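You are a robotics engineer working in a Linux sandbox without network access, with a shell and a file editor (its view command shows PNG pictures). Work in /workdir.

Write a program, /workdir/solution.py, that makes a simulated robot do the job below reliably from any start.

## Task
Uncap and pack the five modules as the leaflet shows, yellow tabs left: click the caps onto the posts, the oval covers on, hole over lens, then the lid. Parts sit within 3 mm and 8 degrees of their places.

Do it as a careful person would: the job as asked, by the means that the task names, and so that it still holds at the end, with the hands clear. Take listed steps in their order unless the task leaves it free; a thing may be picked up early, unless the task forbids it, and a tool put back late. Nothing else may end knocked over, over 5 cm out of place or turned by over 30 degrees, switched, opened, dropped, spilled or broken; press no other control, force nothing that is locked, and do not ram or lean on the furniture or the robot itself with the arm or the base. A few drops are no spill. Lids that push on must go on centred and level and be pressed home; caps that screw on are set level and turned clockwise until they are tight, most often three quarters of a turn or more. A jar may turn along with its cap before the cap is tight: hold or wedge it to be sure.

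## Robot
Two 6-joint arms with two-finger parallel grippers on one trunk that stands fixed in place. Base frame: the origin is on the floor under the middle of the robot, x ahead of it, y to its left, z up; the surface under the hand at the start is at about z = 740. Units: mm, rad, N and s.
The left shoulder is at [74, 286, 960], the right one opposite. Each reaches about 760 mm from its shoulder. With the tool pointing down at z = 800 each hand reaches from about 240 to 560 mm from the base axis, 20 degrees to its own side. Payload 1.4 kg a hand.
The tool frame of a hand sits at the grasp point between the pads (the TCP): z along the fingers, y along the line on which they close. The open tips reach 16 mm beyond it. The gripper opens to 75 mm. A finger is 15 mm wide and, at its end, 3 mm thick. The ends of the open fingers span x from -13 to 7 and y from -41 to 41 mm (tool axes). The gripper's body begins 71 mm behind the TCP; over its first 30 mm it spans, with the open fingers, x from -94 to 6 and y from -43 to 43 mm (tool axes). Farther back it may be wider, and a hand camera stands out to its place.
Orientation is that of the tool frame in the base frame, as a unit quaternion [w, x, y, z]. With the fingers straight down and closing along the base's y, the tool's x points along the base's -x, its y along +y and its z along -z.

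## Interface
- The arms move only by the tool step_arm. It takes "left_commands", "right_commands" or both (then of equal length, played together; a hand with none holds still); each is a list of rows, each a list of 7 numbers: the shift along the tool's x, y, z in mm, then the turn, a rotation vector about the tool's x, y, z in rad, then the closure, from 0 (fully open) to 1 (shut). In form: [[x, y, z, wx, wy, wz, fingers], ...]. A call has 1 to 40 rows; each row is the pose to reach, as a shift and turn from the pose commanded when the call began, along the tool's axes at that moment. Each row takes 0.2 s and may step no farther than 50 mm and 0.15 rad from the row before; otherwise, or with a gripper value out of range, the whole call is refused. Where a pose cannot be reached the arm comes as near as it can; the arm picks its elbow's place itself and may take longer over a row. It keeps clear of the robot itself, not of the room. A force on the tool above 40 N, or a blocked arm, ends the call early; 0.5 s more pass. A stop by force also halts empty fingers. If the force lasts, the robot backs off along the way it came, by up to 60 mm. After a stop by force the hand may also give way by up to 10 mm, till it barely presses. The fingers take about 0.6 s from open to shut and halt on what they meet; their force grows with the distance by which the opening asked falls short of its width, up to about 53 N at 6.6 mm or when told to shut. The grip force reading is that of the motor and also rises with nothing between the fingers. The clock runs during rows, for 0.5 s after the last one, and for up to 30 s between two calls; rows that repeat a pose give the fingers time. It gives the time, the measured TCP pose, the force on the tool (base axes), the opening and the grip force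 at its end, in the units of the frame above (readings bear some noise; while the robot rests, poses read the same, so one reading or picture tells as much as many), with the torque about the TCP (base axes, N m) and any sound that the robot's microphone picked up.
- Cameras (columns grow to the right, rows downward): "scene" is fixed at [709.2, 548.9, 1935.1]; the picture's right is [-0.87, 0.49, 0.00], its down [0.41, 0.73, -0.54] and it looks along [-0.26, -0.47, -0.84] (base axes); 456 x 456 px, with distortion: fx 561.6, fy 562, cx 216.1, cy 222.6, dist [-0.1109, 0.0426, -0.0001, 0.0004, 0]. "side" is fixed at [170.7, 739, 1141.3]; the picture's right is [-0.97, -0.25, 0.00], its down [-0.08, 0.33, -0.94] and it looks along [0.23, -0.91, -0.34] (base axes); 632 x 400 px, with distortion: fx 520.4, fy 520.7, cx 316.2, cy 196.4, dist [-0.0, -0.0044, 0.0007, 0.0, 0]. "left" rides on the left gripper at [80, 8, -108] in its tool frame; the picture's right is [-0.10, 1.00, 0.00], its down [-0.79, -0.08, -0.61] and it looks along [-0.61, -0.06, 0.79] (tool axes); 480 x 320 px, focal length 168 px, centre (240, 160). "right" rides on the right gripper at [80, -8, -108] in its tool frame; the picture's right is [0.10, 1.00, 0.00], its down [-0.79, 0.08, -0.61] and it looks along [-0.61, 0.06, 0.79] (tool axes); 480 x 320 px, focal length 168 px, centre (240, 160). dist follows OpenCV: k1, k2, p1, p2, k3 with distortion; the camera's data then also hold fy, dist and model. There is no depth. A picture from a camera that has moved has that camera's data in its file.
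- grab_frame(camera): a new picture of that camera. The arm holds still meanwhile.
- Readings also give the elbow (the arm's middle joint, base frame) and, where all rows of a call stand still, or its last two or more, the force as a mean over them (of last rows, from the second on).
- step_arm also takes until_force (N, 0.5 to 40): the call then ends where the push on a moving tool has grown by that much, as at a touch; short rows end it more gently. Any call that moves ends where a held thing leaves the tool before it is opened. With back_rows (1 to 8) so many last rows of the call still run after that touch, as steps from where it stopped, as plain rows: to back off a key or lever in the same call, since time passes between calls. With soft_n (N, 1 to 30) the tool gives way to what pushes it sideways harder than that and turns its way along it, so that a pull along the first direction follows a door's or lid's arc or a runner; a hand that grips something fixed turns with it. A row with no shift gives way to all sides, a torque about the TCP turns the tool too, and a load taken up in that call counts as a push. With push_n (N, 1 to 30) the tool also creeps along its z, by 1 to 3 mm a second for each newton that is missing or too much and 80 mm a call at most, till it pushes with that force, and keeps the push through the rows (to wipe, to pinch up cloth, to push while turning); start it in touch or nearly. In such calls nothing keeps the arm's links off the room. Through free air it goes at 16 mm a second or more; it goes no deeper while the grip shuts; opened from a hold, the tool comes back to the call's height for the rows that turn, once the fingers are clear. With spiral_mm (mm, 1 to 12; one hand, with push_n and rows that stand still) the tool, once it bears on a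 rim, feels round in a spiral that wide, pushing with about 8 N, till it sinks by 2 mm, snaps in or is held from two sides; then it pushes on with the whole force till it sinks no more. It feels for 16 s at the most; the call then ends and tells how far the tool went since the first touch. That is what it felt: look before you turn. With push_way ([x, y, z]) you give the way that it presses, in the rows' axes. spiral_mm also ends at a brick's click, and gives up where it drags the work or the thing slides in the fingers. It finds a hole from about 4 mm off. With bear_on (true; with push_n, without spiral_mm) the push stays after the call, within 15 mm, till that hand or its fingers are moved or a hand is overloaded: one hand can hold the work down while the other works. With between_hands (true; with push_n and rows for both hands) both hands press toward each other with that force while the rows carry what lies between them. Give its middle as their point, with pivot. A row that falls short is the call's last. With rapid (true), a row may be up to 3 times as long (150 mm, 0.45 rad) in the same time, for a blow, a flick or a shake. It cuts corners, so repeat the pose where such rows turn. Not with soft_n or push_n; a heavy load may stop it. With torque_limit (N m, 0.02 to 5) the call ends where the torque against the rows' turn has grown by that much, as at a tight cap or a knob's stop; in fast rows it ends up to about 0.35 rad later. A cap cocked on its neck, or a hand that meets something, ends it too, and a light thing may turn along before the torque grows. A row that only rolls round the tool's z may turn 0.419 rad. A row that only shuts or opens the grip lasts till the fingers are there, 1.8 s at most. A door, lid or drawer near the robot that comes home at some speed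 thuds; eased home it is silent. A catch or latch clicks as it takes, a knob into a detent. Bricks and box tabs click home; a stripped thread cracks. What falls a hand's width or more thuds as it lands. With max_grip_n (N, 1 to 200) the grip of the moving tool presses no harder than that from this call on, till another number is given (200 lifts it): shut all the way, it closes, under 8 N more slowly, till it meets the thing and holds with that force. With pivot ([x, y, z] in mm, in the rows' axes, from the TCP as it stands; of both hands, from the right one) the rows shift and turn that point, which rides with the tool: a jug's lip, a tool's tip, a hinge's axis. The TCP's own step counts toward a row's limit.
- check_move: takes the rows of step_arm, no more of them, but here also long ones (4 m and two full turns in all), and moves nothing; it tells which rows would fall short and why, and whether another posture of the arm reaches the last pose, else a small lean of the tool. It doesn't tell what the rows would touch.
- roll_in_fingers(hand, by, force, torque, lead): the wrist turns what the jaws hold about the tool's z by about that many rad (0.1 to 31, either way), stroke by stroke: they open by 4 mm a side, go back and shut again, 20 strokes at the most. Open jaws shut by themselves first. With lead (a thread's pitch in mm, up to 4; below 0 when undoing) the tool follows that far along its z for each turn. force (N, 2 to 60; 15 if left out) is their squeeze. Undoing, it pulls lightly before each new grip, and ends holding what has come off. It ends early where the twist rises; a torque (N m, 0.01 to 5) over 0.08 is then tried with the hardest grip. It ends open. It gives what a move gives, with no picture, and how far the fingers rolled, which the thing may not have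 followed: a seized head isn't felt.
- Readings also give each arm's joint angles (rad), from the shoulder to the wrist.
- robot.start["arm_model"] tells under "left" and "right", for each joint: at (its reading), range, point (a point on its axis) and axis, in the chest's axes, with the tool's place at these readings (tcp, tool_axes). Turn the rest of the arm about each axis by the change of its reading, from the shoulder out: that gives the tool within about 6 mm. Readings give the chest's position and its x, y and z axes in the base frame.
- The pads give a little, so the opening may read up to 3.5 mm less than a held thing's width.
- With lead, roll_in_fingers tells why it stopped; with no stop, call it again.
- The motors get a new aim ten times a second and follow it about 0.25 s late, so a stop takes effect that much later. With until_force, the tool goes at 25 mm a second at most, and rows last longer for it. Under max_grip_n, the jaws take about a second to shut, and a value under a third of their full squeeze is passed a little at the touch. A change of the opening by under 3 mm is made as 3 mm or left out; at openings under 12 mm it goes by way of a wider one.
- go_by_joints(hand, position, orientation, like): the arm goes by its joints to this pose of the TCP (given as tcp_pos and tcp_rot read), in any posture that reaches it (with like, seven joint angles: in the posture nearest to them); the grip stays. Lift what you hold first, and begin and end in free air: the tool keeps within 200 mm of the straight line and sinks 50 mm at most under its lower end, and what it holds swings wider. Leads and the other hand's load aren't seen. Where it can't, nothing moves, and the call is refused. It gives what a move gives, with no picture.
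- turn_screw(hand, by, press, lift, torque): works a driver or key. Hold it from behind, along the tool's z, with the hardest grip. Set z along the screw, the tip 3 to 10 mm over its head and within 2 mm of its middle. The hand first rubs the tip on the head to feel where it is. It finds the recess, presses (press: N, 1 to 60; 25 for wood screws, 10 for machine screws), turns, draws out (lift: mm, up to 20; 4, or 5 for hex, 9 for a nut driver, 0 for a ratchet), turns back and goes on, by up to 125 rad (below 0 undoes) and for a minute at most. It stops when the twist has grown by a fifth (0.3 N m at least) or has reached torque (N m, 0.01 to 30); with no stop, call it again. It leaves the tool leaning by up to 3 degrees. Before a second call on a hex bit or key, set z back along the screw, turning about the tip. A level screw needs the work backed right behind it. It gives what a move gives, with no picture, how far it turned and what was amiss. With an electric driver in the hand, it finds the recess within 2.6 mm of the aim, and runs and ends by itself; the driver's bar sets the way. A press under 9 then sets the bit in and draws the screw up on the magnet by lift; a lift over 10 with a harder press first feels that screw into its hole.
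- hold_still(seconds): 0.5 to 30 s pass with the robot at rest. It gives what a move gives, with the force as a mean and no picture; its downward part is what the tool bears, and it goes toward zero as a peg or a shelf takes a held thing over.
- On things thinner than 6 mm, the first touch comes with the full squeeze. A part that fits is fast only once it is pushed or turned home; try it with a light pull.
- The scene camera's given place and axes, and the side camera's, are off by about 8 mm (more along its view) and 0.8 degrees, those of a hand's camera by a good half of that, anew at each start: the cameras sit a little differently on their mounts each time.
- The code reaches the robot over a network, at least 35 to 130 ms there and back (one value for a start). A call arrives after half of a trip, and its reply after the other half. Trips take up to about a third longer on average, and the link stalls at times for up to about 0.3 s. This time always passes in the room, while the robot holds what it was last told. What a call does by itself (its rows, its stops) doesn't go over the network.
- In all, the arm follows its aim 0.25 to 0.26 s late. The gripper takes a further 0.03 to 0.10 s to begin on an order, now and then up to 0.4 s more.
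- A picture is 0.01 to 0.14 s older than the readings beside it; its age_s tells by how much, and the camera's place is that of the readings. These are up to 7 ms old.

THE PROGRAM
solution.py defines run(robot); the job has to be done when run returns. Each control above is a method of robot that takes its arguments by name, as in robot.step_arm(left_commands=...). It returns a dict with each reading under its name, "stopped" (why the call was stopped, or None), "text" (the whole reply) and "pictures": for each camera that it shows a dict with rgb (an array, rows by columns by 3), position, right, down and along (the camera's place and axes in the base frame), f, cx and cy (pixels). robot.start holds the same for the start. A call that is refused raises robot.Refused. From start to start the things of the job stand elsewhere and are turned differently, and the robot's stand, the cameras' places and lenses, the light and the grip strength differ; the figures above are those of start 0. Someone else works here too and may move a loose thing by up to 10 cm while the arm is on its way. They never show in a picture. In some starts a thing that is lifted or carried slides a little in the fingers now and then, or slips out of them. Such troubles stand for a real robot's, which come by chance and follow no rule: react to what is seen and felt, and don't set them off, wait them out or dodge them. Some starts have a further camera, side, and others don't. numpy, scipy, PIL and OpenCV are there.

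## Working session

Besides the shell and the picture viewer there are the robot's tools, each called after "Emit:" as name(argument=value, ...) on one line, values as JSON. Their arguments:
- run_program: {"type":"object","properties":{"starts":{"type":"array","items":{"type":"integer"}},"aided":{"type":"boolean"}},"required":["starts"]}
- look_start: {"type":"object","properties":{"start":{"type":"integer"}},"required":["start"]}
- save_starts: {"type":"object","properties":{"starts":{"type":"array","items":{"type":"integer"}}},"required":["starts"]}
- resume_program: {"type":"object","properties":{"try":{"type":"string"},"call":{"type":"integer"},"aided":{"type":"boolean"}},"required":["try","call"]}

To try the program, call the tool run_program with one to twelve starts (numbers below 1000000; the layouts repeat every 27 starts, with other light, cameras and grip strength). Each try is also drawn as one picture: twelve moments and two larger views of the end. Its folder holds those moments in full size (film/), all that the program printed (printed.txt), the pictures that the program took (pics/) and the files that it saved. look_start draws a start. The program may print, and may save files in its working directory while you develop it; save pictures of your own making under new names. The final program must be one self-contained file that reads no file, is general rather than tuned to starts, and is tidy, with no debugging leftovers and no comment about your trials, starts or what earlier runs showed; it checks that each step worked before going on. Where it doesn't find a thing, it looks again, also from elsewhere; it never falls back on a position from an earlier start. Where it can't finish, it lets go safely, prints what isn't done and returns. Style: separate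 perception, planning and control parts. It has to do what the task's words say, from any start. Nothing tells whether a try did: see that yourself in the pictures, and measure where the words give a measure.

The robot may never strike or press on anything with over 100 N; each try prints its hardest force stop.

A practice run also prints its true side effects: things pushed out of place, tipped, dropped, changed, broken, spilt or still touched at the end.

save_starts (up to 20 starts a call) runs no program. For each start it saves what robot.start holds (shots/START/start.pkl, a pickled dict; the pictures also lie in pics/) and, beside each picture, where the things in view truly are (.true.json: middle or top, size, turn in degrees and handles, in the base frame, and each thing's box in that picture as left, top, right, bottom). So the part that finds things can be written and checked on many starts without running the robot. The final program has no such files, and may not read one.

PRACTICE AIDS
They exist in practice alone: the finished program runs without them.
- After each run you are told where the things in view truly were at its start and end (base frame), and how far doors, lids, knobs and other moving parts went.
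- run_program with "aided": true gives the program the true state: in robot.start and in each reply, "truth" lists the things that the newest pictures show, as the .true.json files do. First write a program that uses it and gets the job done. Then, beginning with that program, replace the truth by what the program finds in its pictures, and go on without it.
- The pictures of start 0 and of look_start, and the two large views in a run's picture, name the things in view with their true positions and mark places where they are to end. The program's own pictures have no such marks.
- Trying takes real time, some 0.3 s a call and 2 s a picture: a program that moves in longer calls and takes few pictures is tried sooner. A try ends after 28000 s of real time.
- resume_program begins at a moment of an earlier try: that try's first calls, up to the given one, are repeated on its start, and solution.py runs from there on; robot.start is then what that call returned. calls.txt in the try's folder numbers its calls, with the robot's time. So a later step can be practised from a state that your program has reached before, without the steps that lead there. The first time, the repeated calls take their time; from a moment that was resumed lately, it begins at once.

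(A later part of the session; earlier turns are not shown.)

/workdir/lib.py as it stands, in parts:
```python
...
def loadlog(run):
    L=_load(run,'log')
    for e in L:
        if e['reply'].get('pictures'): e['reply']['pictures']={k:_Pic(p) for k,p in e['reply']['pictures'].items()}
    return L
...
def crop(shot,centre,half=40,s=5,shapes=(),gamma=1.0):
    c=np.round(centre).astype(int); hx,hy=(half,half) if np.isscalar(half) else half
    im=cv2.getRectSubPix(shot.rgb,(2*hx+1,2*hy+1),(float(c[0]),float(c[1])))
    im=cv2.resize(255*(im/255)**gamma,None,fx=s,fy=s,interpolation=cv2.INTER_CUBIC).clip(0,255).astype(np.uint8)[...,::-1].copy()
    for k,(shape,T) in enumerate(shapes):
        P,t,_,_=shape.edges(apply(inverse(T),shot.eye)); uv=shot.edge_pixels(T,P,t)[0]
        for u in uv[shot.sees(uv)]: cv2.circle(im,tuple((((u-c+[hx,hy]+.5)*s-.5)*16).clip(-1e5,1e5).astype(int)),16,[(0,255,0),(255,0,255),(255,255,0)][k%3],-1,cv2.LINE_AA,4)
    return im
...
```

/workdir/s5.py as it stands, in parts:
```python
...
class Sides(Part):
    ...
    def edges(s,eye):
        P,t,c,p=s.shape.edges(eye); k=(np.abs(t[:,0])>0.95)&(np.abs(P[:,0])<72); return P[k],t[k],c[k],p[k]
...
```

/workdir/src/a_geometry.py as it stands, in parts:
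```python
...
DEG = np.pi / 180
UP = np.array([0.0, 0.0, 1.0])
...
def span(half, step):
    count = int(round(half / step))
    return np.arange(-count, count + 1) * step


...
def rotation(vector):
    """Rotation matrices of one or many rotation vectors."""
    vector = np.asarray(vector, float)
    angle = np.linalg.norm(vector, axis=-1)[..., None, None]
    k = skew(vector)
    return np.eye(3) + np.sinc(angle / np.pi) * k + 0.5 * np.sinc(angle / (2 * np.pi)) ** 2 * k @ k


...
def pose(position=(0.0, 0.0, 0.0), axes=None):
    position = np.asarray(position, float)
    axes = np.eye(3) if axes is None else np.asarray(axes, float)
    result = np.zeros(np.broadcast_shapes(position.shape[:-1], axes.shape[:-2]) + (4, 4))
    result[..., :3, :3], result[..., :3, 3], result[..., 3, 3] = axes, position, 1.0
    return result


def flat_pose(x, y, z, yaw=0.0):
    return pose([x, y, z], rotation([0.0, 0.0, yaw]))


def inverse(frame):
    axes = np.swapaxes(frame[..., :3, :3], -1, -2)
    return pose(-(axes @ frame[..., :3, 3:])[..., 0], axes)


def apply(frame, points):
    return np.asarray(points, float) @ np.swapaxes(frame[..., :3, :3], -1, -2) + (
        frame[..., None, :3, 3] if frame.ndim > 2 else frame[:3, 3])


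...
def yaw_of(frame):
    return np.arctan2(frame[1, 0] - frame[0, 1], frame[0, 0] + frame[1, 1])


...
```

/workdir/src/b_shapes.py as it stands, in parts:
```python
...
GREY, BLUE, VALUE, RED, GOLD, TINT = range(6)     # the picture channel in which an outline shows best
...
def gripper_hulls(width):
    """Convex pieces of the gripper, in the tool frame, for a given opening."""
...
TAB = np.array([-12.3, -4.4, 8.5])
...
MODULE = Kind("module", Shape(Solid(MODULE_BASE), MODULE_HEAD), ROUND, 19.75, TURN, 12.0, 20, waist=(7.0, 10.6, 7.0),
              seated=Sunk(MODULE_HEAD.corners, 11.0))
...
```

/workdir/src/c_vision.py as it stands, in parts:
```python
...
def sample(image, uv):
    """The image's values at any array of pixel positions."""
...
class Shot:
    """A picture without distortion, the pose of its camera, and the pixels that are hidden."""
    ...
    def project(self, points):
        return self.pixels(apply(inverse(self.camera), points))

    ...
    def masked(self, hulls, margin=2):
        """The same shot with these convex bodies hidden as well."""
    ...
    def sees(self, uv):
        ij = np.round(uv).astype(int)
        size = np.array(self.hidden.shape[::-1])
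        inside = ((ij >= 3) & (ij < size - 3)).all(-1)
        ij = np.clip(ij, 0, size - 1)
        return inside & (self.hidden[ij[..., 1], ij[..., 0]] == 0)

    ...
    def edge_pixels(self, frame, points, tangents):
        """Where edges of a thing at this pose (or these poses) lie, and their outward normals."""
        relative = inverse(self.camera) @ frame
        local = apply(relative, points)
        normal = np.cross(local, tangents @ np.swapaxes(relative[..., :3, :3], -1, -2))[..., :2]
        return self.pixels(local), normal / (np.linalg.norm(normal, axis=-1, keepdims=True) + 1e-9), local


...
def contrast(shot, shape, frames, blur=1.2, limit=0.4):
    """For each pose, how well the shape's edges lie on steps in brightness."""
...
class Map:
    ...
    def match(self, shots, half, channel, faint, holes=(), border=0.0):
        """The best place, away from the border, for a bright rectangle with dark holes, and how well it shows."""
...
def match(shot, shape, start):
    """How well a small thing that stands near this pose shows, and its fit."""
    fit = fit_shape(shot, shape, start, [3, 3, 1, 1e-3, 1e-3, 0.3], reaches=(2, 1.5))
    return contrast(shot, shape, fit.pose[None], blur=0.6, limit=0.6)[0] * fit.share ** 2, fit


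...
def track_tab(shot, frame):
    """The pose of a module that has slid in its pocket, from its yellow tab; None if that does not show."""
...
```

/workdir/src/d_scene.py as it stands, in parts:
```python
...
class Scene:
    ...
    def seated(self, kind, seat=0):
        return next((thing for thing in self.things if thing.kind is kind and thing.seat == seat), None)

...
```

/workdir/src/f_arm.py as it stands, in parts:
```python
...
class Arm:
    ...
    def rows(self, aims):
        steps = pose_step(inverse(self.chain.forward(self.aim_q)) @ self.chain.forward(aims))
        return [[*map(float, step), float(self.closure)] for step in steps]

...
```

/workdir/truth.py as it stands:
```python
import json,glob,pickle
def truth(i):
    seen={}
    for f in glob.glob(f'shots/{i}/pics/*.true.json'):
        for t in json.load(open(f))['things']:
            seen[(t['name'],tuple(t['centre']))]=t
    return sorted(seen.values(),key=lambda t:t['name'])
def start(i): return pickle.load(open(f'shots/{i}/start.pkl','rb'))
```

```bash
cd /workdir && sed -n 150,322p src/b_shapes.py
```

```text
        for part in self.parts:
            edges = part.edges(eye)
            for other in solids if part in solids else ():
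                if other is not part:
                    free = ~other.overlaps(eye, edges[0])
                    edges = [values[free] for values in edges]
            found.append(edges)
        return [np.concatenate(values) for values in zip(*found)]


class Placed:
    """A shape at a pose within another frame."""

    def __init__(self, shape, frame):
        self.shape, self.frame = shape, frame
        self.corners = apply(frame, shape.corners)

    def edges(self, eye):
        points, tangents, channel, polarity = self.shape.edges(apply(inverse(self.frame), eye))
        return apply(self.frame, points), tangents @ self.frame[:3, :3].T, channel, polarity


class Fingers(Part):
    """The outline of both fingers in the tool frame, as the hand's own camera sees it."""

    OUTER = np.column_stack([np.full(11, 6.0),
                             [1.99, 3.64, 5.01, 6.43, 7.54, 9.93, 12.47, 14.97, 17.06, 19.15, 20.83],
                             [16.6, 10.1, 2.1, -5.9, -11.9, -17.9, -23.9, -29.9, -34.9, -39.9, -43.9]])
    INNER = np.array([(2.12, -0.39, 16.1), (-9.08, -0.12, 10.1), (-17.67, 0.23, 2.1), (-24.58, 0.59, -5.9),
                      (-32.8, 1.04, -15.9), (-40.98, 1.49, -25.9)])
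    TIP = np.array([5.0, 1.2, 16.2])

    def __init__(self, width):
        self.width = width

    def outline(self, eye):
        points, tangents = [], []
        for side in (-1, 1):
            for line, sense in ((self.OUTER, -side), (self.INNER, side)):
                line = (line + [0, self.width / 2, 0]) * [1, side, 1]
                for a, b in zip(line[:-1], line[1:]):
                    points += [a + (b - a) * (k + 0.5) / 4 for k in range(4)]
                    tangents += [sense * (b - a) / np.linalg.norm(b - a)] * 4
            points.append((self.TIP + [0, self.width / 2, 0]) * [1, side, 1])
            tangents.append([0.0, -1.0, 0.0])
        return np.array(points), np.array(tangents)


def gripper_hulls(width):
    """Convex pieces of the gripper, in the tool frame, for a given opening."""
    tip = [(6.6, 0, 16), (6.6, 2, 16), (-7, 0, 16), (-7, 2, 16)]
    middle = [(6.6, 0, -13), (6.6, 7.2, -13), (-28, 0, -13), (-28, 4, -13)]
    root = [(6.6, 0, -70), (6.6, 23, -70), (6.6, 22, -48), (-94, 0, -66), (-94, 12, -70), (-52, 0, -45)]
    hulls = [(np.array(piece, float) + [0, width / 2, 0]) * [1, side, 1]
             for side in (-1, 1) for piece in (tip + middle, middle + root)]
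    half = max(45.0, width / 2 + 23)
    return hulls + [box_corners((-94, -half, -100), (6.6, half, -63))]


class Block:
    """An upright box with round corners, as an obstacle."""

    def __init__(self, frame, half_x, half_y, height, radius=0.0):
        self.centre = frame @ pose([0, 0, height / 2])
        self.half, self.radius = np.array([half_x, half_y, height / 2]), radius

    @property
    def corners(self):
        return apply(self.centre, box_corners(-self.half, self.half))

    def distance(self, points):
        beyond = np.abs((points - self.centre[:3, 3]) @ self.centre[:3, :3]) - self.half
        flat = beyond[..., :2] + self.radius
        sideways = np.linalg.norm(np.maximum(flat, 0), axis=-1) + np.minimum(flat.max(-1), 0) - self.radius
        upward = beyond[..., 2]
        return np.hypot(np.maximum(sideways, 0), np.maximum(upward, 0)) + np.minimum(np.maximum(sideways, upward), 0)


class Hollowed(Block):
    """A block with others cut out of it."""

    def __init__(self, block, hollows):
        self.block, self.hollows = block, hollows

    def distance(self, points):
        return np.max([self.block.distance(points)] + [-hollow.distance(points) for hollow in self.hollows], axis=0)


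class Kind:
    """A sort of thing: how it looks, how big it is, and where and how hard it is gripped."""

    def __init__(self, name, shape, size, height, period, low, squeeze, waist=None, steepest=46, seated=None):
        self.name, self.shape, self.height = name, shape, height
        self.seated = seated or shape   # how it looks in its seat
        self.size = size                # half length, half width and corner radius of its footprint
        self.waist = waist or size      # the same where the pads take it
        self.period = period            # the turn after which it looks the same, 0 if it is round
        self.low = low                  # the height of the finger tips' lowest corner
        self.squeeze = squeeze
        self.steepest = steepest * DEG  # how far the fingers may lean
        self.long = size[0] > 50
        self.oval = self.waist[0] < self.waist[1]

    def width(self, grips):
        """Its width between the pads, for poses of the tool in its frame."""
        above, below = (2 * (np.abs(grips[..., :2, 1]) @ [half_x - radius, half_y - radius] + radius)
                        for half_x, half_y, radius in (self.waist, self.size))
        return np.where(grips[..., 2, 2] < 0, above, below)

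    def askew(self, grips):
        """The angle by which an oval thing turns between the pads, till its flat sides lie against them."""
        return self.oval * (grips[..., 2, 2] < 0) * wrap(np.arctan2(grips[..., 1, 1], grips[..., 0, 1]), np.pi)

    def squared(self, grips):
        """The grips as they will be once the thing has settled between the pads."""
        if self.long:
            turn = np.cross(grips[..., :3, 1] * np.sign(grips[..., 1:2, 1]), [0, 1, 0])
            return pose(grips[..., :3, 3], rotation(turn) @ grips[..., :3, :3])
        return pose(axes=rotation(-self.askew(grips)[..., None] * UP)) @ grips


TABLE_Z = 740.0
TURN = 2 * np.pi
HALF_TURN = flat_pose(0, 0, 0, np.pi)
COVER_FLIP = pose([0, 0, 10.3], rotation([0, np.pi, 0]))

PLATE_TOP, POST_PITCH, POCKET_PITCH, POCKET_HALF = 10.0, 45.0, 33.6, 14.8
NEST = flat_pose(-75.0, 0, PLATE_TOP, np.pi / 2)
POSTS = [pose([0, POST_PITCH * k, PLATE_TOP]) for k in range(-2, 3)]
POST_HEIGHT, CAP_ON_POST, CAP_ON_MODULE = 17.9, 11.7, 11.0
POCKET_FLOOR, COVER_ON_MODULE, LID_ON_BLISTER = 1.0, 12.0, 5.5
BRACKET_CORNERS = np.array([(-22.5, 71), (-17.62, 71), (-17.62, 85.02), (17.62, 85.02),
                            (17.62, 71), (22.5, 71), (22.5, 89.9), (-22.5, 89.9)])
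BRACKETS = Shape(*[Rim(polygon(side * BRACKET_CORNERS + NEST[:2, 3], 5.0), PLATE_TOP, PLATE_TOP + 5, GREY, DARK)
                   for side in (-1, 1)])
PLATE_RIM = Rim(rounded_box(67.64, 118.62, 0, 12.0, (-41.25, 0)), 0, PLATE_TOP, GREY, BRIGHT, far_side=True)
POST = Solid(stack(circle(12.62, 1.6), [(4.1, 17.85), (1.88, 15.6), (0, 9.1), (0, 0)]), 30, BLUE)
BARE_PLATE = Shape(PLATE_RIM, BRACKETS, *[Placed(POST, frame) for frame in POSTS])

CAP_BODY = stack(circle(12.29, 1.6), [(2.54, 10.6), (0.23, 6.4), (0, 5.0), (0, 0)])
CAP_DISC = Mark(circle(6.79, 2.0), 10.6, GREY, BRIGHT)
CAPPED_BODY = stack(circle(12.75, 1.6), [(2.75, 21.6), (0.44, 17.4), (0, 0)])
MODULE_BASE = stack(circle(12.5, 1.6), [(1.1, 10.5), (0, 7.8), (0, 0)])
MODULE_HEAD = Solid(stack(rounded_box(6.66, 10.3, 6.66, 1.6), [(0, 19.75), (0, 9)]))
CONTACTS = Mark(rounded_box(5.65, 3.08, 0, 1.4), 0, GOLD, BRIGHT, facing=-1)
TAB = np.array([-12.3, -4.4, 8.5])
COVER_BODY = Solid(stack(rounded_box(8.55, 12.55, 8.55, 1.6), [(1.0, 10.3), (0, 8.8), (0, 0)]))
COVER_RING = Mark(circle(4.41, 1.4, (0, -1.45)), 10.3, GREY, BRIGHT)
FLANGE = Mark(rounded_box(89.3, 21.95, 0, 6.0), 12, GREY, BRIGHT)
POCKETS = [flat_pose(POCKET_PITCH * k, 0, POCKET_FLOOR, np.pi) for k in range(-2, 3)]
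POCKET_RIMS = [Mark(rounded_box(POCKET_HALF, POCKET_HALF, 8.2, 4.0, frame[:2, 3]), 12, GREY, DARK) for frame in POCKETS]

ROUND = (12.4, 12.4, 12.4)
CAP = Kind("cap", Shape(Solid(CAP_BODY), CAP_DISC), ROUND, 10.6, 0, 1.0, 35, steepest=31)
CAPPED = Kind("capped module", Shape(Solid(CAPPED_BODY), Mark(circle(6.89, 2.0), 21.6, GREY, BRIGHT)), ROUND, 21.6, 0, 11.5, 35,
              steepest=31)
MODULE = Kind("module", Shape(Solid(MODULE_BASE), MODULE_HEAD), ROUND, 19.75, TURN, 12.0, 20, waist=(7.0, 10.6, 7.0),
              seated=Sunk(MODULE_HEAD.corners, 11.0))
COVER = Kind("cover", Shape(COVER_BODY, COVER_RING), (8.55, 12.55, 8.55), 10.3, TURN, 2.5, 45, steepest=53,
             seated=Shape(Sunk(COVER_BODY.corners, -1.0), COVER_RING))
OVERTURNED_COVER = Kind("overturned cover", Placed(COVER.shape, COVER_FLIP), COVER.size, 10.3, np.pi, 4.0, 30)
BLISTER = Kind("blister", Shape(FLANGE, *POCKET_RIMS), (89.3, 21.95, 0.0), 12.0, np.pi, 5.5, 15, steepest=36)
LID = Kind("lid", Mark(rounded_box(91.5, 24.0, 0, 4.0), 19.2, GREY, BRIGHT), (92.0, 24.4, 0.0), 19.2, np.pi, 4.0, 20,
           steepest=36, seated=Mark(rounded_box(91.5, 24.0, 0, 4.0), 19.2, GREY, EITHER))
LID_ENDS = Mark(short_sides(91.5, 20), 19.2, GREY, BRIGHT)
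LID_LEDGE = Shape(Mark(short_sides(85.7, 16), 5.5, TINT, BRIGHT), Mark(short_sides(90.15, 16), 5.5, TINT, DARK))
LID_OVER_TRAY = Shape(Solid(stack(rounded_box(92.0, 24.4, 2.0, 1.5), [(1.75, 19.2), (0.45, 18.6), (0, 10), (0, -0.5)]), 160, TINT),
                      LID_LEDGE, Mark((grid(span(80, 8), [-18.5, 18.5]), grid(np.zeros(21), [-1, 1])), 5.5, TINT, BRIGHT))

TRAY_SIZES, TRAY_RIM, TRAY_FLOOR, TRAY_HEIGHT = [(119.5, 109.5), (119.5, 69.5)], 10.5, 8.0, 13.0
LEAFLET_HALF, LEAFLET_SLANT = 211.5, 303.0
LEAFLET_FACE = pose(axes=rotation([0, -60 * DEG, 0])) @ pose([LEAFLET_SLANT / 2, 0, 0])
LEAFLET = Placed(Mark(rounded_box(LEAFLET_SLANT / 2, LEAFLET_HALF, 0, 18.0), 0, GREY, BRIGHT), LEAFLET_FACE)
```

```bash
cd /workdir && grep -h -A0 "closed .* expected 1[78]" runs/049_start*/dev.txt | awk '{print $2, $4}' | sort -n | tr '\n' ';'; echo; grep -n "closed\|TROUBLE\|plan cover\|DIP cover" runs/049_start549/dev.txt | sed -n '/plan cover/,$p' | cut -c1-170 | head -70
```

```text
 ; ; ; ; ; ; ; ; ; ; ; ; ; ; ; ; ; ; ; ; ; ; ; ; ; ; ; ; ; ; ; ; ; ; ; ; ; ; ; ; ; ; ; ; ; ; ; ; ; ; ;16.6 17.2;16.7 17.1;16.7 17.1;16.7 17.1;16.7 17.3;16.8 17.1;16.8 17.1;16.8 17.1;16.8 17.1;16.8 17.1;16.8 17.1;16.8 17.1;16.8 17.1;16.8 17.1;16.8 17.1;16.8 17.1;16.8 17.1;16.8 17.1;16.8 17.1;16.8 17.1;16.8 17.1;16.8 17.1;16.8 17.1;16.8 17.1;16.8 17.1;16.8 17.2;16.8 17.2;16.8 17.2;16.8 17.2;16.8 17.2;16.8 17.2;16.8 17.2;16.8 17.2;16.8 17.2;16.8 17.2;16.8 17.3;16.8 17.3;16.8 17.3;16.8 17.3;16.9 17.1;16.9 17.1;16.9 17.1;16.9 17.3;16.9 17.3;17.0 17.1;17.0 17.1;17.0 17.4;17.1 17.1;17.1 17.2;17.1 17.2;17.1 17.4;17.1 17.4;
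641:  plan cover right cost 0.4 final True lean 8 askew 0 open 29.1 [393.48  47.06 762.99]
643:  plan cover right cost 0.4 final True lean 8 askew 0 open 29.1 [393.48  47.06 762.99]
650:    closed 16.8 expected 17.2
684:    DIP cover [0. 0.] calls 36 [-2.   1.3 -0.8 -8.9 -0.1  0. ] 1.2 true [ 5  3 15] yaw -89 -94 tilt 9 1 mod [393  45 761]
710:    DIP cover [0. 0.] calls 41 [-1.   0.5 -1.  -9.1 -0.4  0.2] 1.0 true [ 2  1 13] yaw -88 -92 tilt 8 1 mod [393  45 761]
732:    DIP cover [ 1.6 -1.6] calls 35 [ 1.8 -1.9  1.  -9.7 -1.2  0.5] 3.1 true [ 0 -1 16] yaw -88 -89 tilt 9 1 mod [393  45 761]
749:TROUBLE the cover slipped out of the fingers
778:  plan cover right cost 0.9 final True lean 30 askew 0 open 29.1 [393.61  80.66 762.99]
785:    closed 16.8 expected 17.1
812:    DIP cover [0. 0.] calls 15 [-0.8  0.3  1.3 -9.3  0.1 -0.7] 3.3 true [ 1  2 17] yaw -87 -90 tilt 8 2 mod [394  79 761]
826:    DIP cover [0. 0.] calls 17 [-0.5  0.2 -0.2 -7.5 -0.5 -1. ] 1.4 true [ 1  1 15] yaw -88 -89 tilt 6 2 mod [394  78 761]
836:    DIP cover [ 1.6 -1.6] calls 6 [ 0.6 -0.3 -2.6 -9.5 -0.8 -0.2] -0.5 true [ 0  0 11] yaw -87 -88 tilt 9 3 mod [394  77 762]
863:    DIP cover [-1.6 -1.6] calls 40 [  1.4  -1.1  -4.8 -10.2  -1.1  -0.3] -2.6 true [1 0 9] yaw -86 -87 tilt 9 2 mod [392  77 762]
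882:  plan cover right cost 1.4 final False lean 30 askew 15 open 31.2 [315.  20. 740.]
889:    closed 16.8 expected 19.2
916:    DIP cover [0. 0.] calls 12 [ 1.  -1.5 -4.3 -9.7 -0.8  0.2] -2.2 true [ 0  0 10] yaw -85 -85 tilt 8 0 mod [394  10 761]
927:  plan cover right cost 2.1 final True lean 8 askew 0 open 24.1 [393.48  47.06 762.99]
934:    closed 16.8 expected 17.2
968:    DIP cover [0. 0.] calls 35 [ 2.2 -1.7  1.2 -9.5 -1.   0. ] 3.3 true [-4 -2 16] yaw -105 -93 tilt 9 1 mod [393  44 761]
994:    DIP cover [0. 0.] calls 34 [-1.1  0.4  0.2 -8.8  0.  -0. ] 2.1 true [-2  0 16] yaw -105 -93 tilt 9 2 mod [393  44 761]
1016:    DIP cover [ 1.6 -1.6] calls 26 [-0.1  0.1  0.6 -8.9 -0.4 -0.1] 2.5 true [-3 -1 16] yaw -105 -93 tilt 9 1 mod [393  44 761]
1037:    DIP cover [-1.6 -1.6] calls 21 [-1.2  0.4  0.7 -9.2  0.1  0.2] 2.7 true [-3  1 16] yaw -108 -94 tilt 9 1 mod [393  44 761]
1050:    DIP cover [0.  1.6] calls 11 [-0.9  0.1  1.  -9.3  0.  -0.1] 3.0 true [-1  0 16] yaw -108 -94 tilt 9 2 mod [393  44 761]
1075:    DIP cover [1.6 1.6] calls 46 [ 0.8  0.1 -0.  -9.2 -0.2  0.1] 2.0 true [-3 -3 16] yaw -108 -94 tilt 9 2 mod [394  44 761]
1096:    DIP cover [-1.6  1.6] calls 21 [-1.7  0.8  0.6 -9.   0.1 -0.3] 2.6 true [-2  0 16] yaw -113 -94 tilt 9 2 mod [396  44 761]
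1121:    DIP cover [ 0.  -3.2] calls 49 [-1.1  0.4  0.2 -8.9 -0.6  0.2] 2.2 true [-5  0 16] yaw -113 -94 tilt 9 1 mod [395  45 761]
1131:    DIP cover [3.2 0. ] calls 10 [-2.5  1.4  0.6 -8.8 -0.8  0. ] 2.5 true [-3  0 16] yaw -113 -94 tilt 9 1 mod [395  45 761]
1152:    DIP cover [-3.2  0. ] calls 21 [-4.6  2.1  1.  -8.9  0.  -0.2] 3.0 true [-1  3 17] yaw -116 -95 tilt 9 2 mod [396  46 761]
1154:TROUBLE the cover finds no way into its seat
1158:  plan cover left cost 1.7 final True lean 45 askew 0 open 29.1 [393.87 147.86 762.99]
1160:  plan cover left cost 1.7 final True lean 45 askew 0 open 29.1 [393.87 147.86 762.99]
1167:    closed 16.8 expected 17.1
1195:    DIP cover [0. 0.] calls 8 [ -0.3  -1.8  -4.6 -11.4   0.5  -0.1] -2.1 true [0 0 9] yaw -91 -90 tilt 10 1 mod [393 147 762]
1209:  plan cover right cost 0.9 final True lean 30 askew 0 open 29.1 [393.74 114.26 762.99]
1216:    closed 16.8 expected 17.3
1252:    DIP cover [0. 0.] calls 38 [ 1.9 -1.8  0.7 -8.  -1.  -0.5] 2.4 true [ 0 -2 16] yaw -88 -90 tilt 8 1 mod [393 112 761]
1278:    DIP cover [0. 0.] calls 36 [-1.2  0.7  1.4 -9.3 -0.3  0.1] 3.4 true [-1 -1 17] yaw -88 -96 tilt 9 2 mod [396 114 761]
1300:    DIP cover [ 1.6 -1.6] calls 31 [ 1.7 -1.  -0.9 -9.8 -0.5 -0.5] 1.2 true [ 1 -1 15] yaw -88 -100 tilt 9 1 mod [393 111 761]
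1327:    DIP cover [-1.6 -1.6] calls 27 [-1.2  1.8 -0.2 -8.6 -0.3 -0.6] 1.7 true [ 2  2 15] yaw -94 -101 tilt 8 2 mod [394 113 761]
1352:    DIP cover [0.  1.6] calls 39 [ 0.4  0.7 -1.5 -8.9 -0.6 -0.5] 0.5 true [ 3  0 14] yaw -94 -98 tilt 9 1 mod [393 111 761]
1377:    DIP cover [1.6 1.6] calls 31 [ 0.   0.8 -0.9 -9.2 -0.5 -0.2] 1.1 true [ 3  0 14] yaw -93 -102 tilt 9 1 mod [393 111 761]
1404:    DIP cover [-1.6  1.6] calls 25 [-5.9  5.3  0.2 -8.6  0.5 -0. ] 2.1 true [ 7  3 15] yaw -97 -101 tilt 8 2 mod [394 113 761]
1417:    DIP cover [ 0.  -3.2] calls 10 [-1.2  0.8  0.3 -8.8  0.1 -0.3] 2.2 true [ 0  1 16] yaw -98 -101 tilt 8 3 mod [395 113 761]
1442:    DIP cover [3.2 0. ] calls 42 [ 0.9 -1.4 -0.9 -9.4  0.1 -0.2] 1.2 true [ 1 -1 14] yaw -97 -101 tilt 9 1 mod [393 111 761]
1469:    DIP cover [-3.2  0. ] calls 41 [ 2.7 -0.8 -2.4 -9.3 -1.2 -0. ] -0.4 true [ 1  1 15] yaw -95 -104 tilt 8 1 mod [393 111 761]
1471:TROUBLE the cover finds no way into its seat
1475:  plan cover right cost 0.9 final True lean 30 askew 0 open 29.1 [393.74 114.26 762.99]
1482:    closed 16.8 expected 17.2
1506:    DIP cover [0. 0.] calls 7 [ 0.1  0.4 -1.8 -9.4 -0.8 -0. ] 0.3 true [ 2  1 13] yaw -97 -100 tilt 9 1 mod [395 111 761]
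1532:    DIP cover [0. 0.] calls 25 [ 0.  -0.4 -2.3 -9.7 -1.2 -0. ] -0.2 true [ 1  0 13] yaw -98 -101 tilt 9 1 mod [393 111 761]
1551:    DIP cover [ 1.6 -1.6] calls 26 [ 2.  -1.2 -5.8 -9.6 -0.8 -0.1] -3.7 true [1 0 9] yaw -98 -99 tilt 9 3 mod [394 111 761]
1572:TROUBLE no cover is in sight
1589:TROUBLE the overturned cover is not where it was
1609:    closed 17.0 expected 17.1
1621:    closed 23.2 expected 25.1
1625:  plan cover left cost 0.9 final True lean 15 askew 0 open 29.1 [393.48  47.06 762.99]
1632:    closed 16.8 expected 17.1
1658:    DIP cover [0. 0.] calls 9 [ -1.8  -2.6  -7.2 -10.5   1.1   0.3] -4.9 true [0 0 9] yaw -93 -93 tilt 12 1 mod [393  48 761]
1676:    closed 49.0 expected 48.9
```

```bash
cd /workdir && sed -n 927,970p runs/049_start549/dev.txt | cut -c1-150; ls *.py | tr '\n' ' '; sed -n 1,40p lib.py
```

```text
  plan cover right cost 2.1 final True lean 8 askew 0 open 24.1 [393.48  47.06 762.99]
    1260 recognise cover [ 425.7 -189.6  750.1] yaw -170 err [-4.3 -0.6  2.3] yaw -0.6 front 1.49
    1262 sight cover [ 426.6 -188.8  750.3] yaw -170 err [-3.4  0.2  2.5] yaw -1.0 front 2.14
    1264 sight cover [ 426.6 -188.9  749.8] yaw -170 err [-3.4  0.1  2. ] yaw -1.1 front 2.79
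    hovering [ 1.01 -0.99 12.52]
    arrived [ 0.8  -0.89 -0.53]
    settled [ 0.1   0.35 -0.29]
    closed 16.8 expected 17.2
    in hand 1 [-0.32 -0.08  0.43] [-0.47  0.03  0.2 ] askew 0.5
    1269 held cover [ 428.4 -188.8  771.1] yaw -170 err [-3.6 -0.8  2.2] yaw -0.8 front 2.79
  deliver cover 1 cost 0.4 True
    in hand 1 [-0.   -0.01  0.01] [-0.12 -0.01  0.07] askew 0.4
    1272 held cover [333.1  46.6 749.1] yaw -90 err [-1.9  0.6  2.3] yaw -1.0 front 2.79
    foot [ 1.08  0.17 -1.33] tips 3.9 [-1.3 -3.7  8. ]
    plate 245 0.82 [0.38 0.22 0.29]
    1277 inspect True 751.0 module [390.2  44.8 751. ] yaw -105 err [-3.8  0.8 -0. ] yaw -12.2 front 1.00
    plate 205 0.87 [-0.36 -0.03 -0.01]
    in hand 1 [-0.01 -0.   -0.22] [0.3  0.01 0.02] askew 0.4
    1279 held cover [391.7  45.4 784.4] yaw -105 err [-0.6  1.2  0.5] yaw -0.9 front 2.79
    plate 191 0.85 [-0.02  0.17 -0.08]
    in hand 1 [ 0.   -0.01  0.01] [ 0.16  0.   -0.  ] askew 0.4
    1281 held cover [392.7  46.7 775.2] yaw -105 err [-0.6  0.5  0.3] yaw -1.0 front 2.79
    plate 189 0.87 [0.11 0.47 0.33]
    in hand 1 [-0.01  0.    0.02] [-0.03  0.    0.02] askew 0.4
    1288 held cover [388.   43.1 774.1] yaw -105 err [-0.2  1.   0.2] yaw -1.1 front 2.79
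    plate 184 0.84 [ 0.31  0.25 -0.1 ]
    in hand 1 [-0.01 -0.01 -0.04] [0.06 0.   0.02] askew 0.3
    1290 held cover [388.9  43.9 775.1] yaw -105 err [-1.3  0.7  1.2] yaw -1.1 front 2.79
    plate 192 0.85 [-0.3  -0.39 -0.19]
    in hand 1 [-0.01  0.    0.03] [ 0.04 -0.    0.05] askew 0.3
    1297 held cover [386.6  41.2 777.5] yaw -105 err [-0.6  1.1  0.6] yaw -0.1 front 2.79
    plate 188 0.85 [0.15 0.39 0.02]
    in hand 1 [-0.01 -0.   -0.03] [ 0.02 -0.    0.02] askew 0.3
    1299 held cover [389.7  44.1 775.5] yaw -105 err [-0.5  0.9  0.6] yaw -0.1 front 2.79
    plate 187 0.84 [0.5  0.41 0.22]
    in hand 1 [ 0.   -0.01  0.06] [ 0.03 -0.    0.01] askew 0.3
    1305 held cover [392.2  45.8 776.1] yaw -105 err [0.  0.6 0.1] yaw -0.2 front 2.79
checkpoint 1311 cpu 164
    plate 179 0.83 [ 0.34 -0.21  0.15]
    in hand 1 [-0.01  0.01  0.03] [-0.12 -0.01 -0.  ] askew 0.3
    1313 held cover [387.7  43.3 772.4] yaw -105 err [-0.4  1.1  0.5] yaw -0.2 front 2.79
    DIP cover [0. 0.] calls 35 [ 2.2 -1.7  1.2 -9.5 -1.   0. ] 3.3 true [-4 -2 16] yaw -105 -93 tilt 9 1 mod [393  44 761]
    plate 184 0.84 [-0.3  -0.28 -0.34]
    in hand 1 [-0.01  0.01 -0.03] [ 0.05 -0.    0.05] askew 0.2
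a1.py a2.py a3.py ba.py ck.py devlib.py dips.py e1.py e10.py e11.py e12.py e13.py e14.py e15.py e16.py e17.py e18.py e2.py e20.py e21.py e22.py e23.py e24.py e25.py e3.py e4.py e5.py e6.py e7.py e8.py e9.py ed.py ed1.py ed10.py ed11.py ed2.py ed3.py ed4.py ed5.py ed6.py ed7.py ed8.py ed9.py edge.py g1.py g2.py h1.py h2.py jl.py k1.py k10.py k2.py k3.py k4.py k5.py k6.py k7.py k8.py k9.py lib.py lidv.py lp.py m1.py m10.py m2.py m3.py m4.py m5.py m6.py m7.py m8.py m9.py mont.py nd.py nd2.py p1.py p2.py p3.py p_edit.py p_tmp.py plot.py q1.py q10.py q11.py q12.py q13.py q2.py q3.py q4.py q5.py q6.py q7.py q8.py q9.py r1.py r10.py r11.py r12.py r13.py r14.py r15.py r16.py r17.py r18.py r19.py r2.py r20.py r3.py r4.py r5.py r6.py r7.py r8.py r9.py s1.py s2.py s3.py s4.py s5.py s6.py s7.py solution.py t.py t1.py t10.py t11.py t12.py t2.py t3.py t4.py t5.py t6.py t7.py t8.py t9.py tr.py truth.py up.py x_common.py import glob,pickle
for _f in sorted(glob.glob('/workdir/src/[a-y]_*.py')): exec(compile(open(_f).read(),_f,'exec'))
np.set_printoptions(precision=2,suppress=True,linewidth=170)
from truth import *; from mont import mont
class _Pic(dict):
    def __getitem__(s,k):
        v=dict.__getitem__(s,k)
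        return cv2.imdecode(np.frombuffer(v,np.uint8),1) if isinstance(v,bytes) else v
def _load(run,name):
    p=sorted(glob.glob(f'/workdir/runs/{run}/{name}.pk?')+glob.glob(f'/workdir/runs/{run}*/{name}.pk?'),key=len)[0]; f=open(p,'rb')
    if p.endswith('l'): return pickle.load(f)
    out=[]
    try:
        while 1: out.append(pickle.load(f))
    except (EOFError,pickle.UnpicklingError): return out
def loadlog(run):
    L=_load(run,'log')
    for e in L:
        if e['reply'].get('pictures'): e['reply']['pictures']={k:_Pic(p) for k,p in e['reply']['pictures'].items()}
    return L
def logshot(e):
    (side,pic),=e['reply']['pictures'].items()
    if side not in e['arms']: return Shot(pic)
    a=e['arms'][side]; return Shot(pic,a['tool']@a['mount']).masked([apply(a['tool'],h) for h in gripper_hulls(a['width'])])
def crop(shot,centre,half=40,s=5,shapes=(),gamma=1.0):
    c=np.round(centre).astype(int); hx,hy=(half,half) if np.isscalar(half) else half
    im=cv2.getRectSubPix(shot.rgb,(2*hx+1,2*hy+1),(float(c[0]),float(c[1])))
    im=cv2.resize(255*(im/255)**gamma,None,fx=s,fy=s,interpolation=cv2.INTER_CUBIC).clip(0,255).astype(np.uint8)[...,::-1].copy()
    for k,(shape,T) in enumerate(shapes):
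        P,t,_,_=shape.edges(apply(inverse(T),shot.eye)); uv=shot.edge_pixels(T,P,t)[0]
        for u in uv[shot.sees(uv)]: cv2.circle(im,tuple((((u-c+[hx,hy]+.5)*s-.5)*16).clip(-1e5,1e5).astype(int)),16,[(0,255,0),(255,0,255),(255,255,0)][k%3],-1,cv2.LINE_AA,4)
    return im
def shape_ba(make,p,ps,views,iters=4,reach=(3,2,1.5,1.5),faint=5,verbose=True):
    """views: list of [shot,pose,spread,expected]"""
    p=np.array(p,float); p0=p.copy(); ps=np.array(ps,float)
    for it in range(iters):
        sh0=make(p); shs=[make(p+1e-3*np.eye(len(p))[k]) for k in range(len(p))]
        H=np.diag(1/ps**2); g=(p-p0)/ps**2; allr=[]; shares=[]
        for v in views:
            shot,T,sp,ex=v[:4]; f=fit_shape(shot,sh0,T,sp,ex,reaches=(reach[min(it,len(reach)-1)],1.5),faintest=faint); v[1]=T=f.pose; shares.append(f.share)
```

```bash
cd /workdir && grep -h "inspect True.* module" runs/049_start*/dev.txt runs/045_start*/dev.txt | python -c "
import sys,re,numpy as np
v=[(float(re.search(r'\] yaw (-?[\d.]+) front',l).group(1))) for l in sys.stdin if 'err' in l]
v=np.array(v); print(len(v)); print(np.histogram(v,bins=[-180,-20,-12,-8,-5,-3,-1,1,3,5,8,12,20,180])[0])"; grep -c "inspect False" runs/049_start*/dev.txt runs/045_start*/dev.txt; cat t11.py | head -30; cat t12.py | head -30
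```

```text
192
[ 2  8  3  1 15 25 57 65 12  3  1  0  0]
runs/049_start543/dev.txt:12
runs/049_start544/dev.txt:0
runs/049_start545/dev.txt:0
runs/049_start546/dev.txt:0
runs/049_start547/dev.txt:0
runs/049_start549/dev.txt:8
runs/049_start550/dev.txt:0
runs/049_start553/dev.txt:0
runs/045_start0/dev.txt:0
runs/045_start1/dev.txt:0
runs/045_start11/dev.txt:0
runs/045_start12/dev.txt:0
runs/045_start14/dev.txt:0
runs/045_start16/dev.txt:0
runs/045_start2/dev.txt:0
runs/045_start8/dev.txt:0
from lib import *
from scipy.optimize import least_squares
def tabuv(s,P,z=6.0):
    c=s.project(apply(P,[-12.9,0,z])); px=168/np.linalg.norm(s.eye-P[:3,3])
    uv=c+grid(span(8*px,.5),span(8*px,.5)); rgb=sample(s.rgb,uv)
    y=(rgb[:,0]+rgb[:,1])/2-rgb[:,2]; y=y-np.median(y); top=y.max()
    w=np.maximum(y-.25*top,0); w=np.minimum(w,.35*top); m=w@uv/w.sum()
    return m,top,s.sees(uv[w>0]).all()
D=[]
for run,ns,off in (('038_start5',(660,1790),(.9,.1)),):
  F=loadfits(run); cam={}
  for f in F:
    if f['by']=='refine' and ns[0]<f['n']<ns[1]: cam.setdefault(f['n'],f)
  for n,f in cam.items():
    T=f.truth(); cov=[t for t in T if t['name'].startswith('oval')]; s=None
    for t in T:
        if not t['name'].startswith('sample') or abs(t['foot_top_z'][0]-751)>1.1 or t['tilt']>1 or abs(t['yaw']+90)>5: continue
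        P=flat_pose(t['centre'][0]+off[0],t['centre'][1]+off[1],751,t['yaw']*DEG)
        eye=apply(inverse(P),f['camera'][:3,3])
        if np.linalg.norm(eye)>190 or eye[1]>-40 or abs(eye[0])>70: continue
        if s is None:
            s=f.shot(); s.hidden[:]=0; e=loadlog.cache[run][n] if 0 else None
            s=s.masked([apply(flat_pose(*c['centre'][:2],c['centre'][2]-5,c['yaw']*DEG),COVER.shape.corners) for c in cov],3)
        if s.share_seen(MODULE.seated,P)<.95: continue
        g=fit_shape(s,MODULE.seated,search_near([s],MODULE.seated,P,1.5,step=.5,blur=.8)[1],[1,1,.05,.002,.002,.002],P,(2,1.5))
        if g.matched<14 or g.share<.85: continue
        m,top,ok=tabuv(s,g.pose); Q=track_tab(s,g.pose)
        if Q is None: print('none',n); continue
        m=s.project(apply(Q,TAB_IN_POCKET))
        if ok and top>25: D.append((run[:3],n,s,g.pose,m,eye,t['centre'],top))
from lib import *
F=[f for f in loadfits('038_start5') if 1200<f['n']<1240 and f['by']=='refine' and len(f['shape'].corners)==len(COVER.shape.corners) and np.linalg.norm(f['pose'][:2,3]-[609,-280])<15]
show_fits(F[:8],half=34,s=4,cols=4)
```

```bash
cd /workdir && sed -n 40,100p lib.py | grep -n "def " ; sed -n '/^class Sunk/,/^class /p' src/b_shapes.py; grep "inspect True.* module" runs/049_start*/dev.txt runs/045_start*/dev.txt | grep "\] yaw -\?\([89]\|[1-9][0-9]\+\)\.[0-9] front" | cut -c6-140
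```

```text
18:def show_views(views,shape,n=24,half=30,s=4,cols=6,gamma=.6,out='v/a.png',step=1):
20:def last_pics(run,n=6,cols=2,s=1.5,skip=0,box=None,gamma=1.,out='v/a.png'):
28:def hand_shots(run,skip=16):
30:def tpose(t): return flat_pose(*t['centre'][:2],t['foot_top_z'][0],t['yaw']*DEG)
31:def vis(sh,shape,T):
35:def _kind(name): return next(v for v in globals().values() if isinstance(v, Kind) and v.name == name)
38:def loadfits(run):
41:        def shot(s):
43:        def truth(s): return Lg[s['n']]['reply'].get('truth',[])
45:def show_fits(F,half=30,s=5,cols=6,gamma=.6,start=False):
50:def ck(run,n):
52:def dbg(*a): print(*a)
53:def show(*a): pass
54:def checkpoint(*a,**k): pass
class Sunk(Solid):
    """A body in a pocket. The pocket is dark, so the outline shows only against the flange."""

    def __init__(self, corners, flange):
        super().__init__(corners, 70)
        self.flange = flange

    def outline(self, eye):
        points, tangents = super().outline(eye)
        behind = eye + (points - eye) * (eye[2] - self.flange) / (eye[2] - points[:, 2:])
        keep = (Block(np.eye(4), POCKET_HALF, POCKET_HALF, 40, 8.2).distance(behind + UP) > 1.5) & (points[:, 2] > self.flange)
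        return points[keep], tangents[keep]


class Shape:
049_start544/dev.txt:    928 inspect True 751.0 module [ 389.3 -155.6  751. ] yaw -107 err [-3.7 -1.6 -0. ] yaw -16.5 front 1.00
049_start545/dev.txt:    1556 inspect True 751.0 module [392.  -53.2 751. ] yaw -109 err [-3.   0.8 -0. ] yaw -16.9 front 1.00
049_start549/dev.txt:    1277 inspect True 751.0 module [390.2  44.8 751. ] yaw -105 err [-3.8  0.8 -0. ] yaw -12.2 front 1.00
049_start549/dev.txt:    1378 inspect True 751.0 module [389.5  44.9 751. ] yaw -108 err [-3.5  0.9 -0. ] yaw -14.2 front 1.00
049_start549/dev.txt:    1462 inspect True 751.0 module [389.7  45.1 751. ] yaw -113 err [-4.3  1.1 -0. ] yaw -19.2 front 1.00
049_start549/dev.txt:    1548 inspect True 751.0 module [389.9  46.2 751. ] yaw -116 err [-6.1  1.2 -0. ] yaw -22.2 front 1.00
049_start550/dev.txt:    880 inspect True 751.0 module [442.8 -71.6 751. ] yaw -114 err [-3.2 -1.6 -0. ] yaw -20.7 front 1.00
049_start553/dev.txt:    1140 inspect True 751.0 module [445.2  31.8 751. ] yaw -83 err [ 1.2  0.8 -0. ] yaw 8.1 front 1.00
045_start1/dev.txt:    945 inspect True 751.0 module [ 391.1 -120.6  751. ] yaw -106 err [-2.9 -1.6 -0. ] yaw -14.9 front 1.00
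045_start1/dev.txt:    1004 inspect True 751.0 module [ 389.8 -119.8  751. ] yaw -103 err [-3.2 -1.8 -0. ] yaw -9.9 front 1.00
045_start16/dev.txt:    736 inspect True 751.0 module [393.3 -52.6 751. ] yaw -104 err [-1.7  0.4 -0. ] yaw -11.3 front 1.00
045_start16/dev.txt:    779 inspect True 751.0 module [391.2 -52.7 751. ] yaw -105 err [-1.8 -0.7 -0. ] yaw -12.3 front 1.00
045_start2/dev.txt:    944 inspect True 751.0 module [391.4 -87.7 751. ] yaw -102 err [-2.6 -0.7 -0. ] yaw -12.0 front 1.00
045_start2/dev.txt:    1183 inspect True 751.0 module [392.  -53.6 751. ] yaw -105 err [-3.  -1.6 -0. ] yaw -14.0 front 1.00
```

```bash
cd /workdir && cat > u1.py <<'E'
from lib import *
import re
D=[]
for d in sorted(glob.glob('runs/049_start*')+glob.glob('runs/045_start*')):
    run=d[5:]; rows=[]
    for l in open(d+'/dev.txt'):
        m=re.match(r'\s+(\d+) inspect (True|False) \S+ module \[(.*?)\] yaw (-?\d+) err \[(.*?)\] yaw (-?[\d.]+)',l)
        if m: rows.append((int(m[1]),m[2]=='True',np.array(m[3].split(),float),float(m[4]),np.array(m[5].split(),float),float(m[6])))
    if not rows: continue
    L={e['n']:e for e in loadlog(run) if e['n'] in [r[0] for r in rows]}
    for n,ok,p,yaw,err,ey in rows:
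        e=L[n]; (side,pic),=e['reply']['pictures'].items(); a=e['arms'][side]
        t=min((t for t in e['reply']['truth'] if t['name'].startswith('sample')),key=lambda t:np.linalg.norm(t['centre']-p))
        D.append(dict(run=run,n=n,ok=ok,pic={**dict(pic),'rgb':pic['rgb']},cam=a['tool']@a['mount'],tool=a['tool'],width=a['width'],p=p,yaw=yaw,ey=ey,t=t))
pickle.dump(D,open('insp.pkl','wb')); print(len(D))
E
python u1.py; cat > u2.py <<'E'
from lib import *
D=pickle.load(open('insp.pkl','rb'))
def shot(d): return Shot(d['pic'],d['cam']).masked([apply(d['tool'],h) for h in gripper_hulls(d['width'])])
if __name__=='__main__':
    B=[d for d in D if d['ok'] and abs(d['ey'])>8][:12]+[d for d in D if not d['ok']][::4][:4]+[d for d in D if d['ok'] and abs(d['ey'])<1][::10][:4]
    ims=[]
    for d in B:
        s=shot(d); T=flat_pose(*d['p'],d['yaw']*DEG)
        ims.append(crop(s,s.project(d['p']+10*UP),26,5,[(MODULE.seated,T)],.6))
    cv2.imwrite('v/a.png',np.vstack([np.hstack(ims[k:k+5]) for k in range(0,20,5)]))
E
python u2.py
```

```text
212
```

View /workdir/v/a.png

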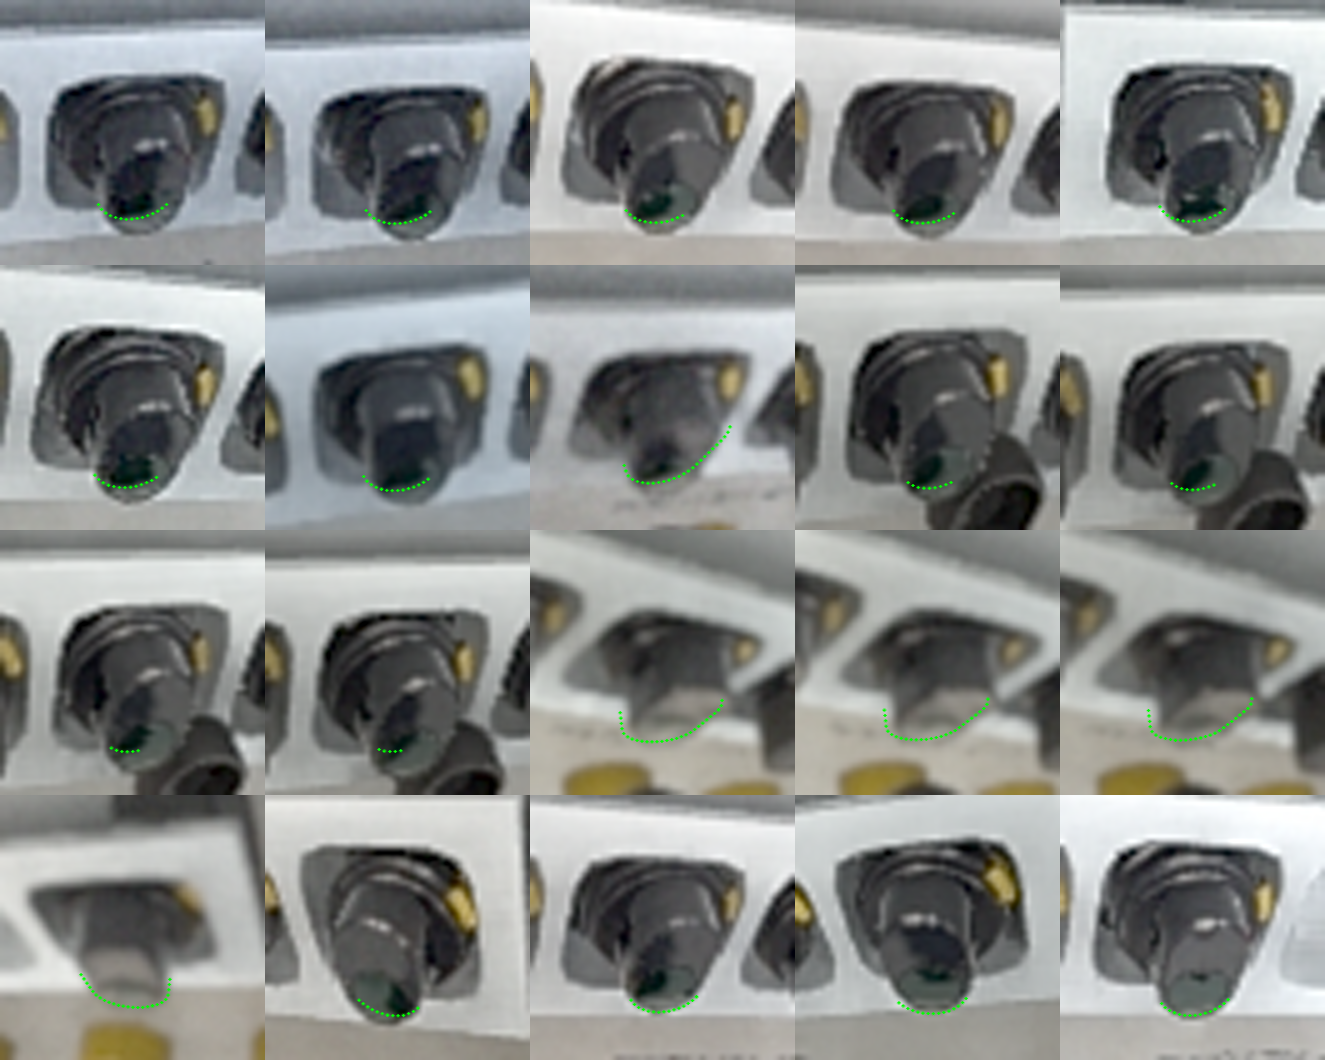

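```bash
cd /workdir && cat > u3.py <<'E'
from u2 import *
turns = span(36 * DEG, DEG)
def lin(shot, frames, stride=0.8, blur=0.6, power=1.0):
    points,tangents,_,_=MODULE.seated.edges(apply(inverse(frames[len(frames)//2]),shot.eye))
    uv,normals,_=shot.edge_pixels(frames,points,tangents)
    im=cv2.GaussianBlur(shot.channels[GREY],(0,0),blur)**power
    out,ins=sample(im,uv+stride*normals),sample(im,uv-stride*normals)
    seen=shot.sees(uv); bright=np.percentile(out,90)
    return ((out-ins)*seen).sum(1)/np.maximum(seen.sum(1),0.5*len(points)+1)/bright
V={'log':lambda s,f:contrast(s,MODULE.seated,f,blur=.6,limit=1.0),
   'lin':lambda s,f:lin(s,f),'sh':lambda s,f:lin(s,f,power=1/2.2),'lin1.2':lambda s,f:lin(s,f,1.2),'sh1.2':lambda s,f:lin(s,f,1.2,power=1/2.2),'p.7':lambda s,f:lin(s,f,1.0,power=.7)}
R={k:[] for k in V}; none=0
for d in D:
    s=shot(d); t=d['t']
    if abs(t['foot_top_z'][0]-751)>1.1: print('up',d['run'],d['n'],t['centre'],t['tilt'],d['ok']); continue
    T=track_tab(s,flat_pose(*t['centre'][:2],751,-90*DEG))
    if T is None: none+=1; print('no tab',d['run'],d['n'],d['ok']); continue
    frames = T @ pose(TAB, rotation(turns[:, None] * UP)) @ pose(-TAB)
    for k,f in V.items():
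        sc=f(s,frames); F=frames[sc.argmax()]
        R[k].append((yaw_of(F)/DEG-t['yaw'],sc.max(),d['ok'],*(F[:2,3]-t['centre'][:2])))
for k,r in R.items():
    r=np.array(r); m=np.median(r[:,0]); e=r[:,0]-m
    print(k,'med %.1f'%m,'mad %.1f'%np.median(abs(e)),'>5:',(abs(e)>5).sum(),'>8:',(abs(e)>8).sum(),'score pct',np.percentile(r[:,1],[0,2,10,50]),'bad',np.sort(r[abs(e)>5,1]).round(2)[:14], 'xy',np.median(r[:,3:],0))
E
python u3.py
```

```text
no tab 049_start549 622 False
log med 1.0 mad 2.0 >5: 25 >8: 14 score pct [0.19 0.21 0.28 0.63] bad [0.19 0.19 0.21 0.22 0.22 0.23 0.23 0.24 0.24 0.24 0.33 0.41 0.45 0.48] xy [ 0.37 -0.11]
lin med 2.0 mad 1.0 >5: 13 >8: 4 score pct [0.16 0.18 0.28 0.58] bad [0.16 0.17 0.26 0.29 0.37 0.39 0.43 0.46 0.49 0.64 0.68 0.68 0.79] xy [0.72 0.07]
sh med 1.0 mad 1.0 >5: 13 >8: 6 score pct [0.13 0.15 0.19 0.43] bad [0.18 0.18 0.19 0.26 0.27 0.3  0.31 0.35 0.39 0.46 0.47 0.5  0.6 ] xy [ 0.42 -0.11]
lin1.2 med 2.0 mad 1.0 >5: 13 >8: 4 score pct [0.22 0.24 0.36 0.69] bad [0.22 0.23 0.23 0.4  0.46 0.47 0.47 0.49 0.65 0.78 0.78 0.81 0.83] xy [ 0.58 -0.01]
sh1.2 med 1.0 mad 1.0 >5: 13 >8: 5 score pct [0.18 0.21 0.27 0.54] bad [0.24 0.24 0.25 0.25 0.34 0.35 0.36 0.4  0.48 0.51 0.56 0.61 0.65] xy [ 0.29 -0.13]
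p.7 med 2.0 mad 1.0 >5: 7 >8: 4 score pct [0.18 0.21 0.29 0.59] bad [0.35 0.41 0.42 0.51 0.58 0.66 0.75] xy [ 0.51 -0.01]
```

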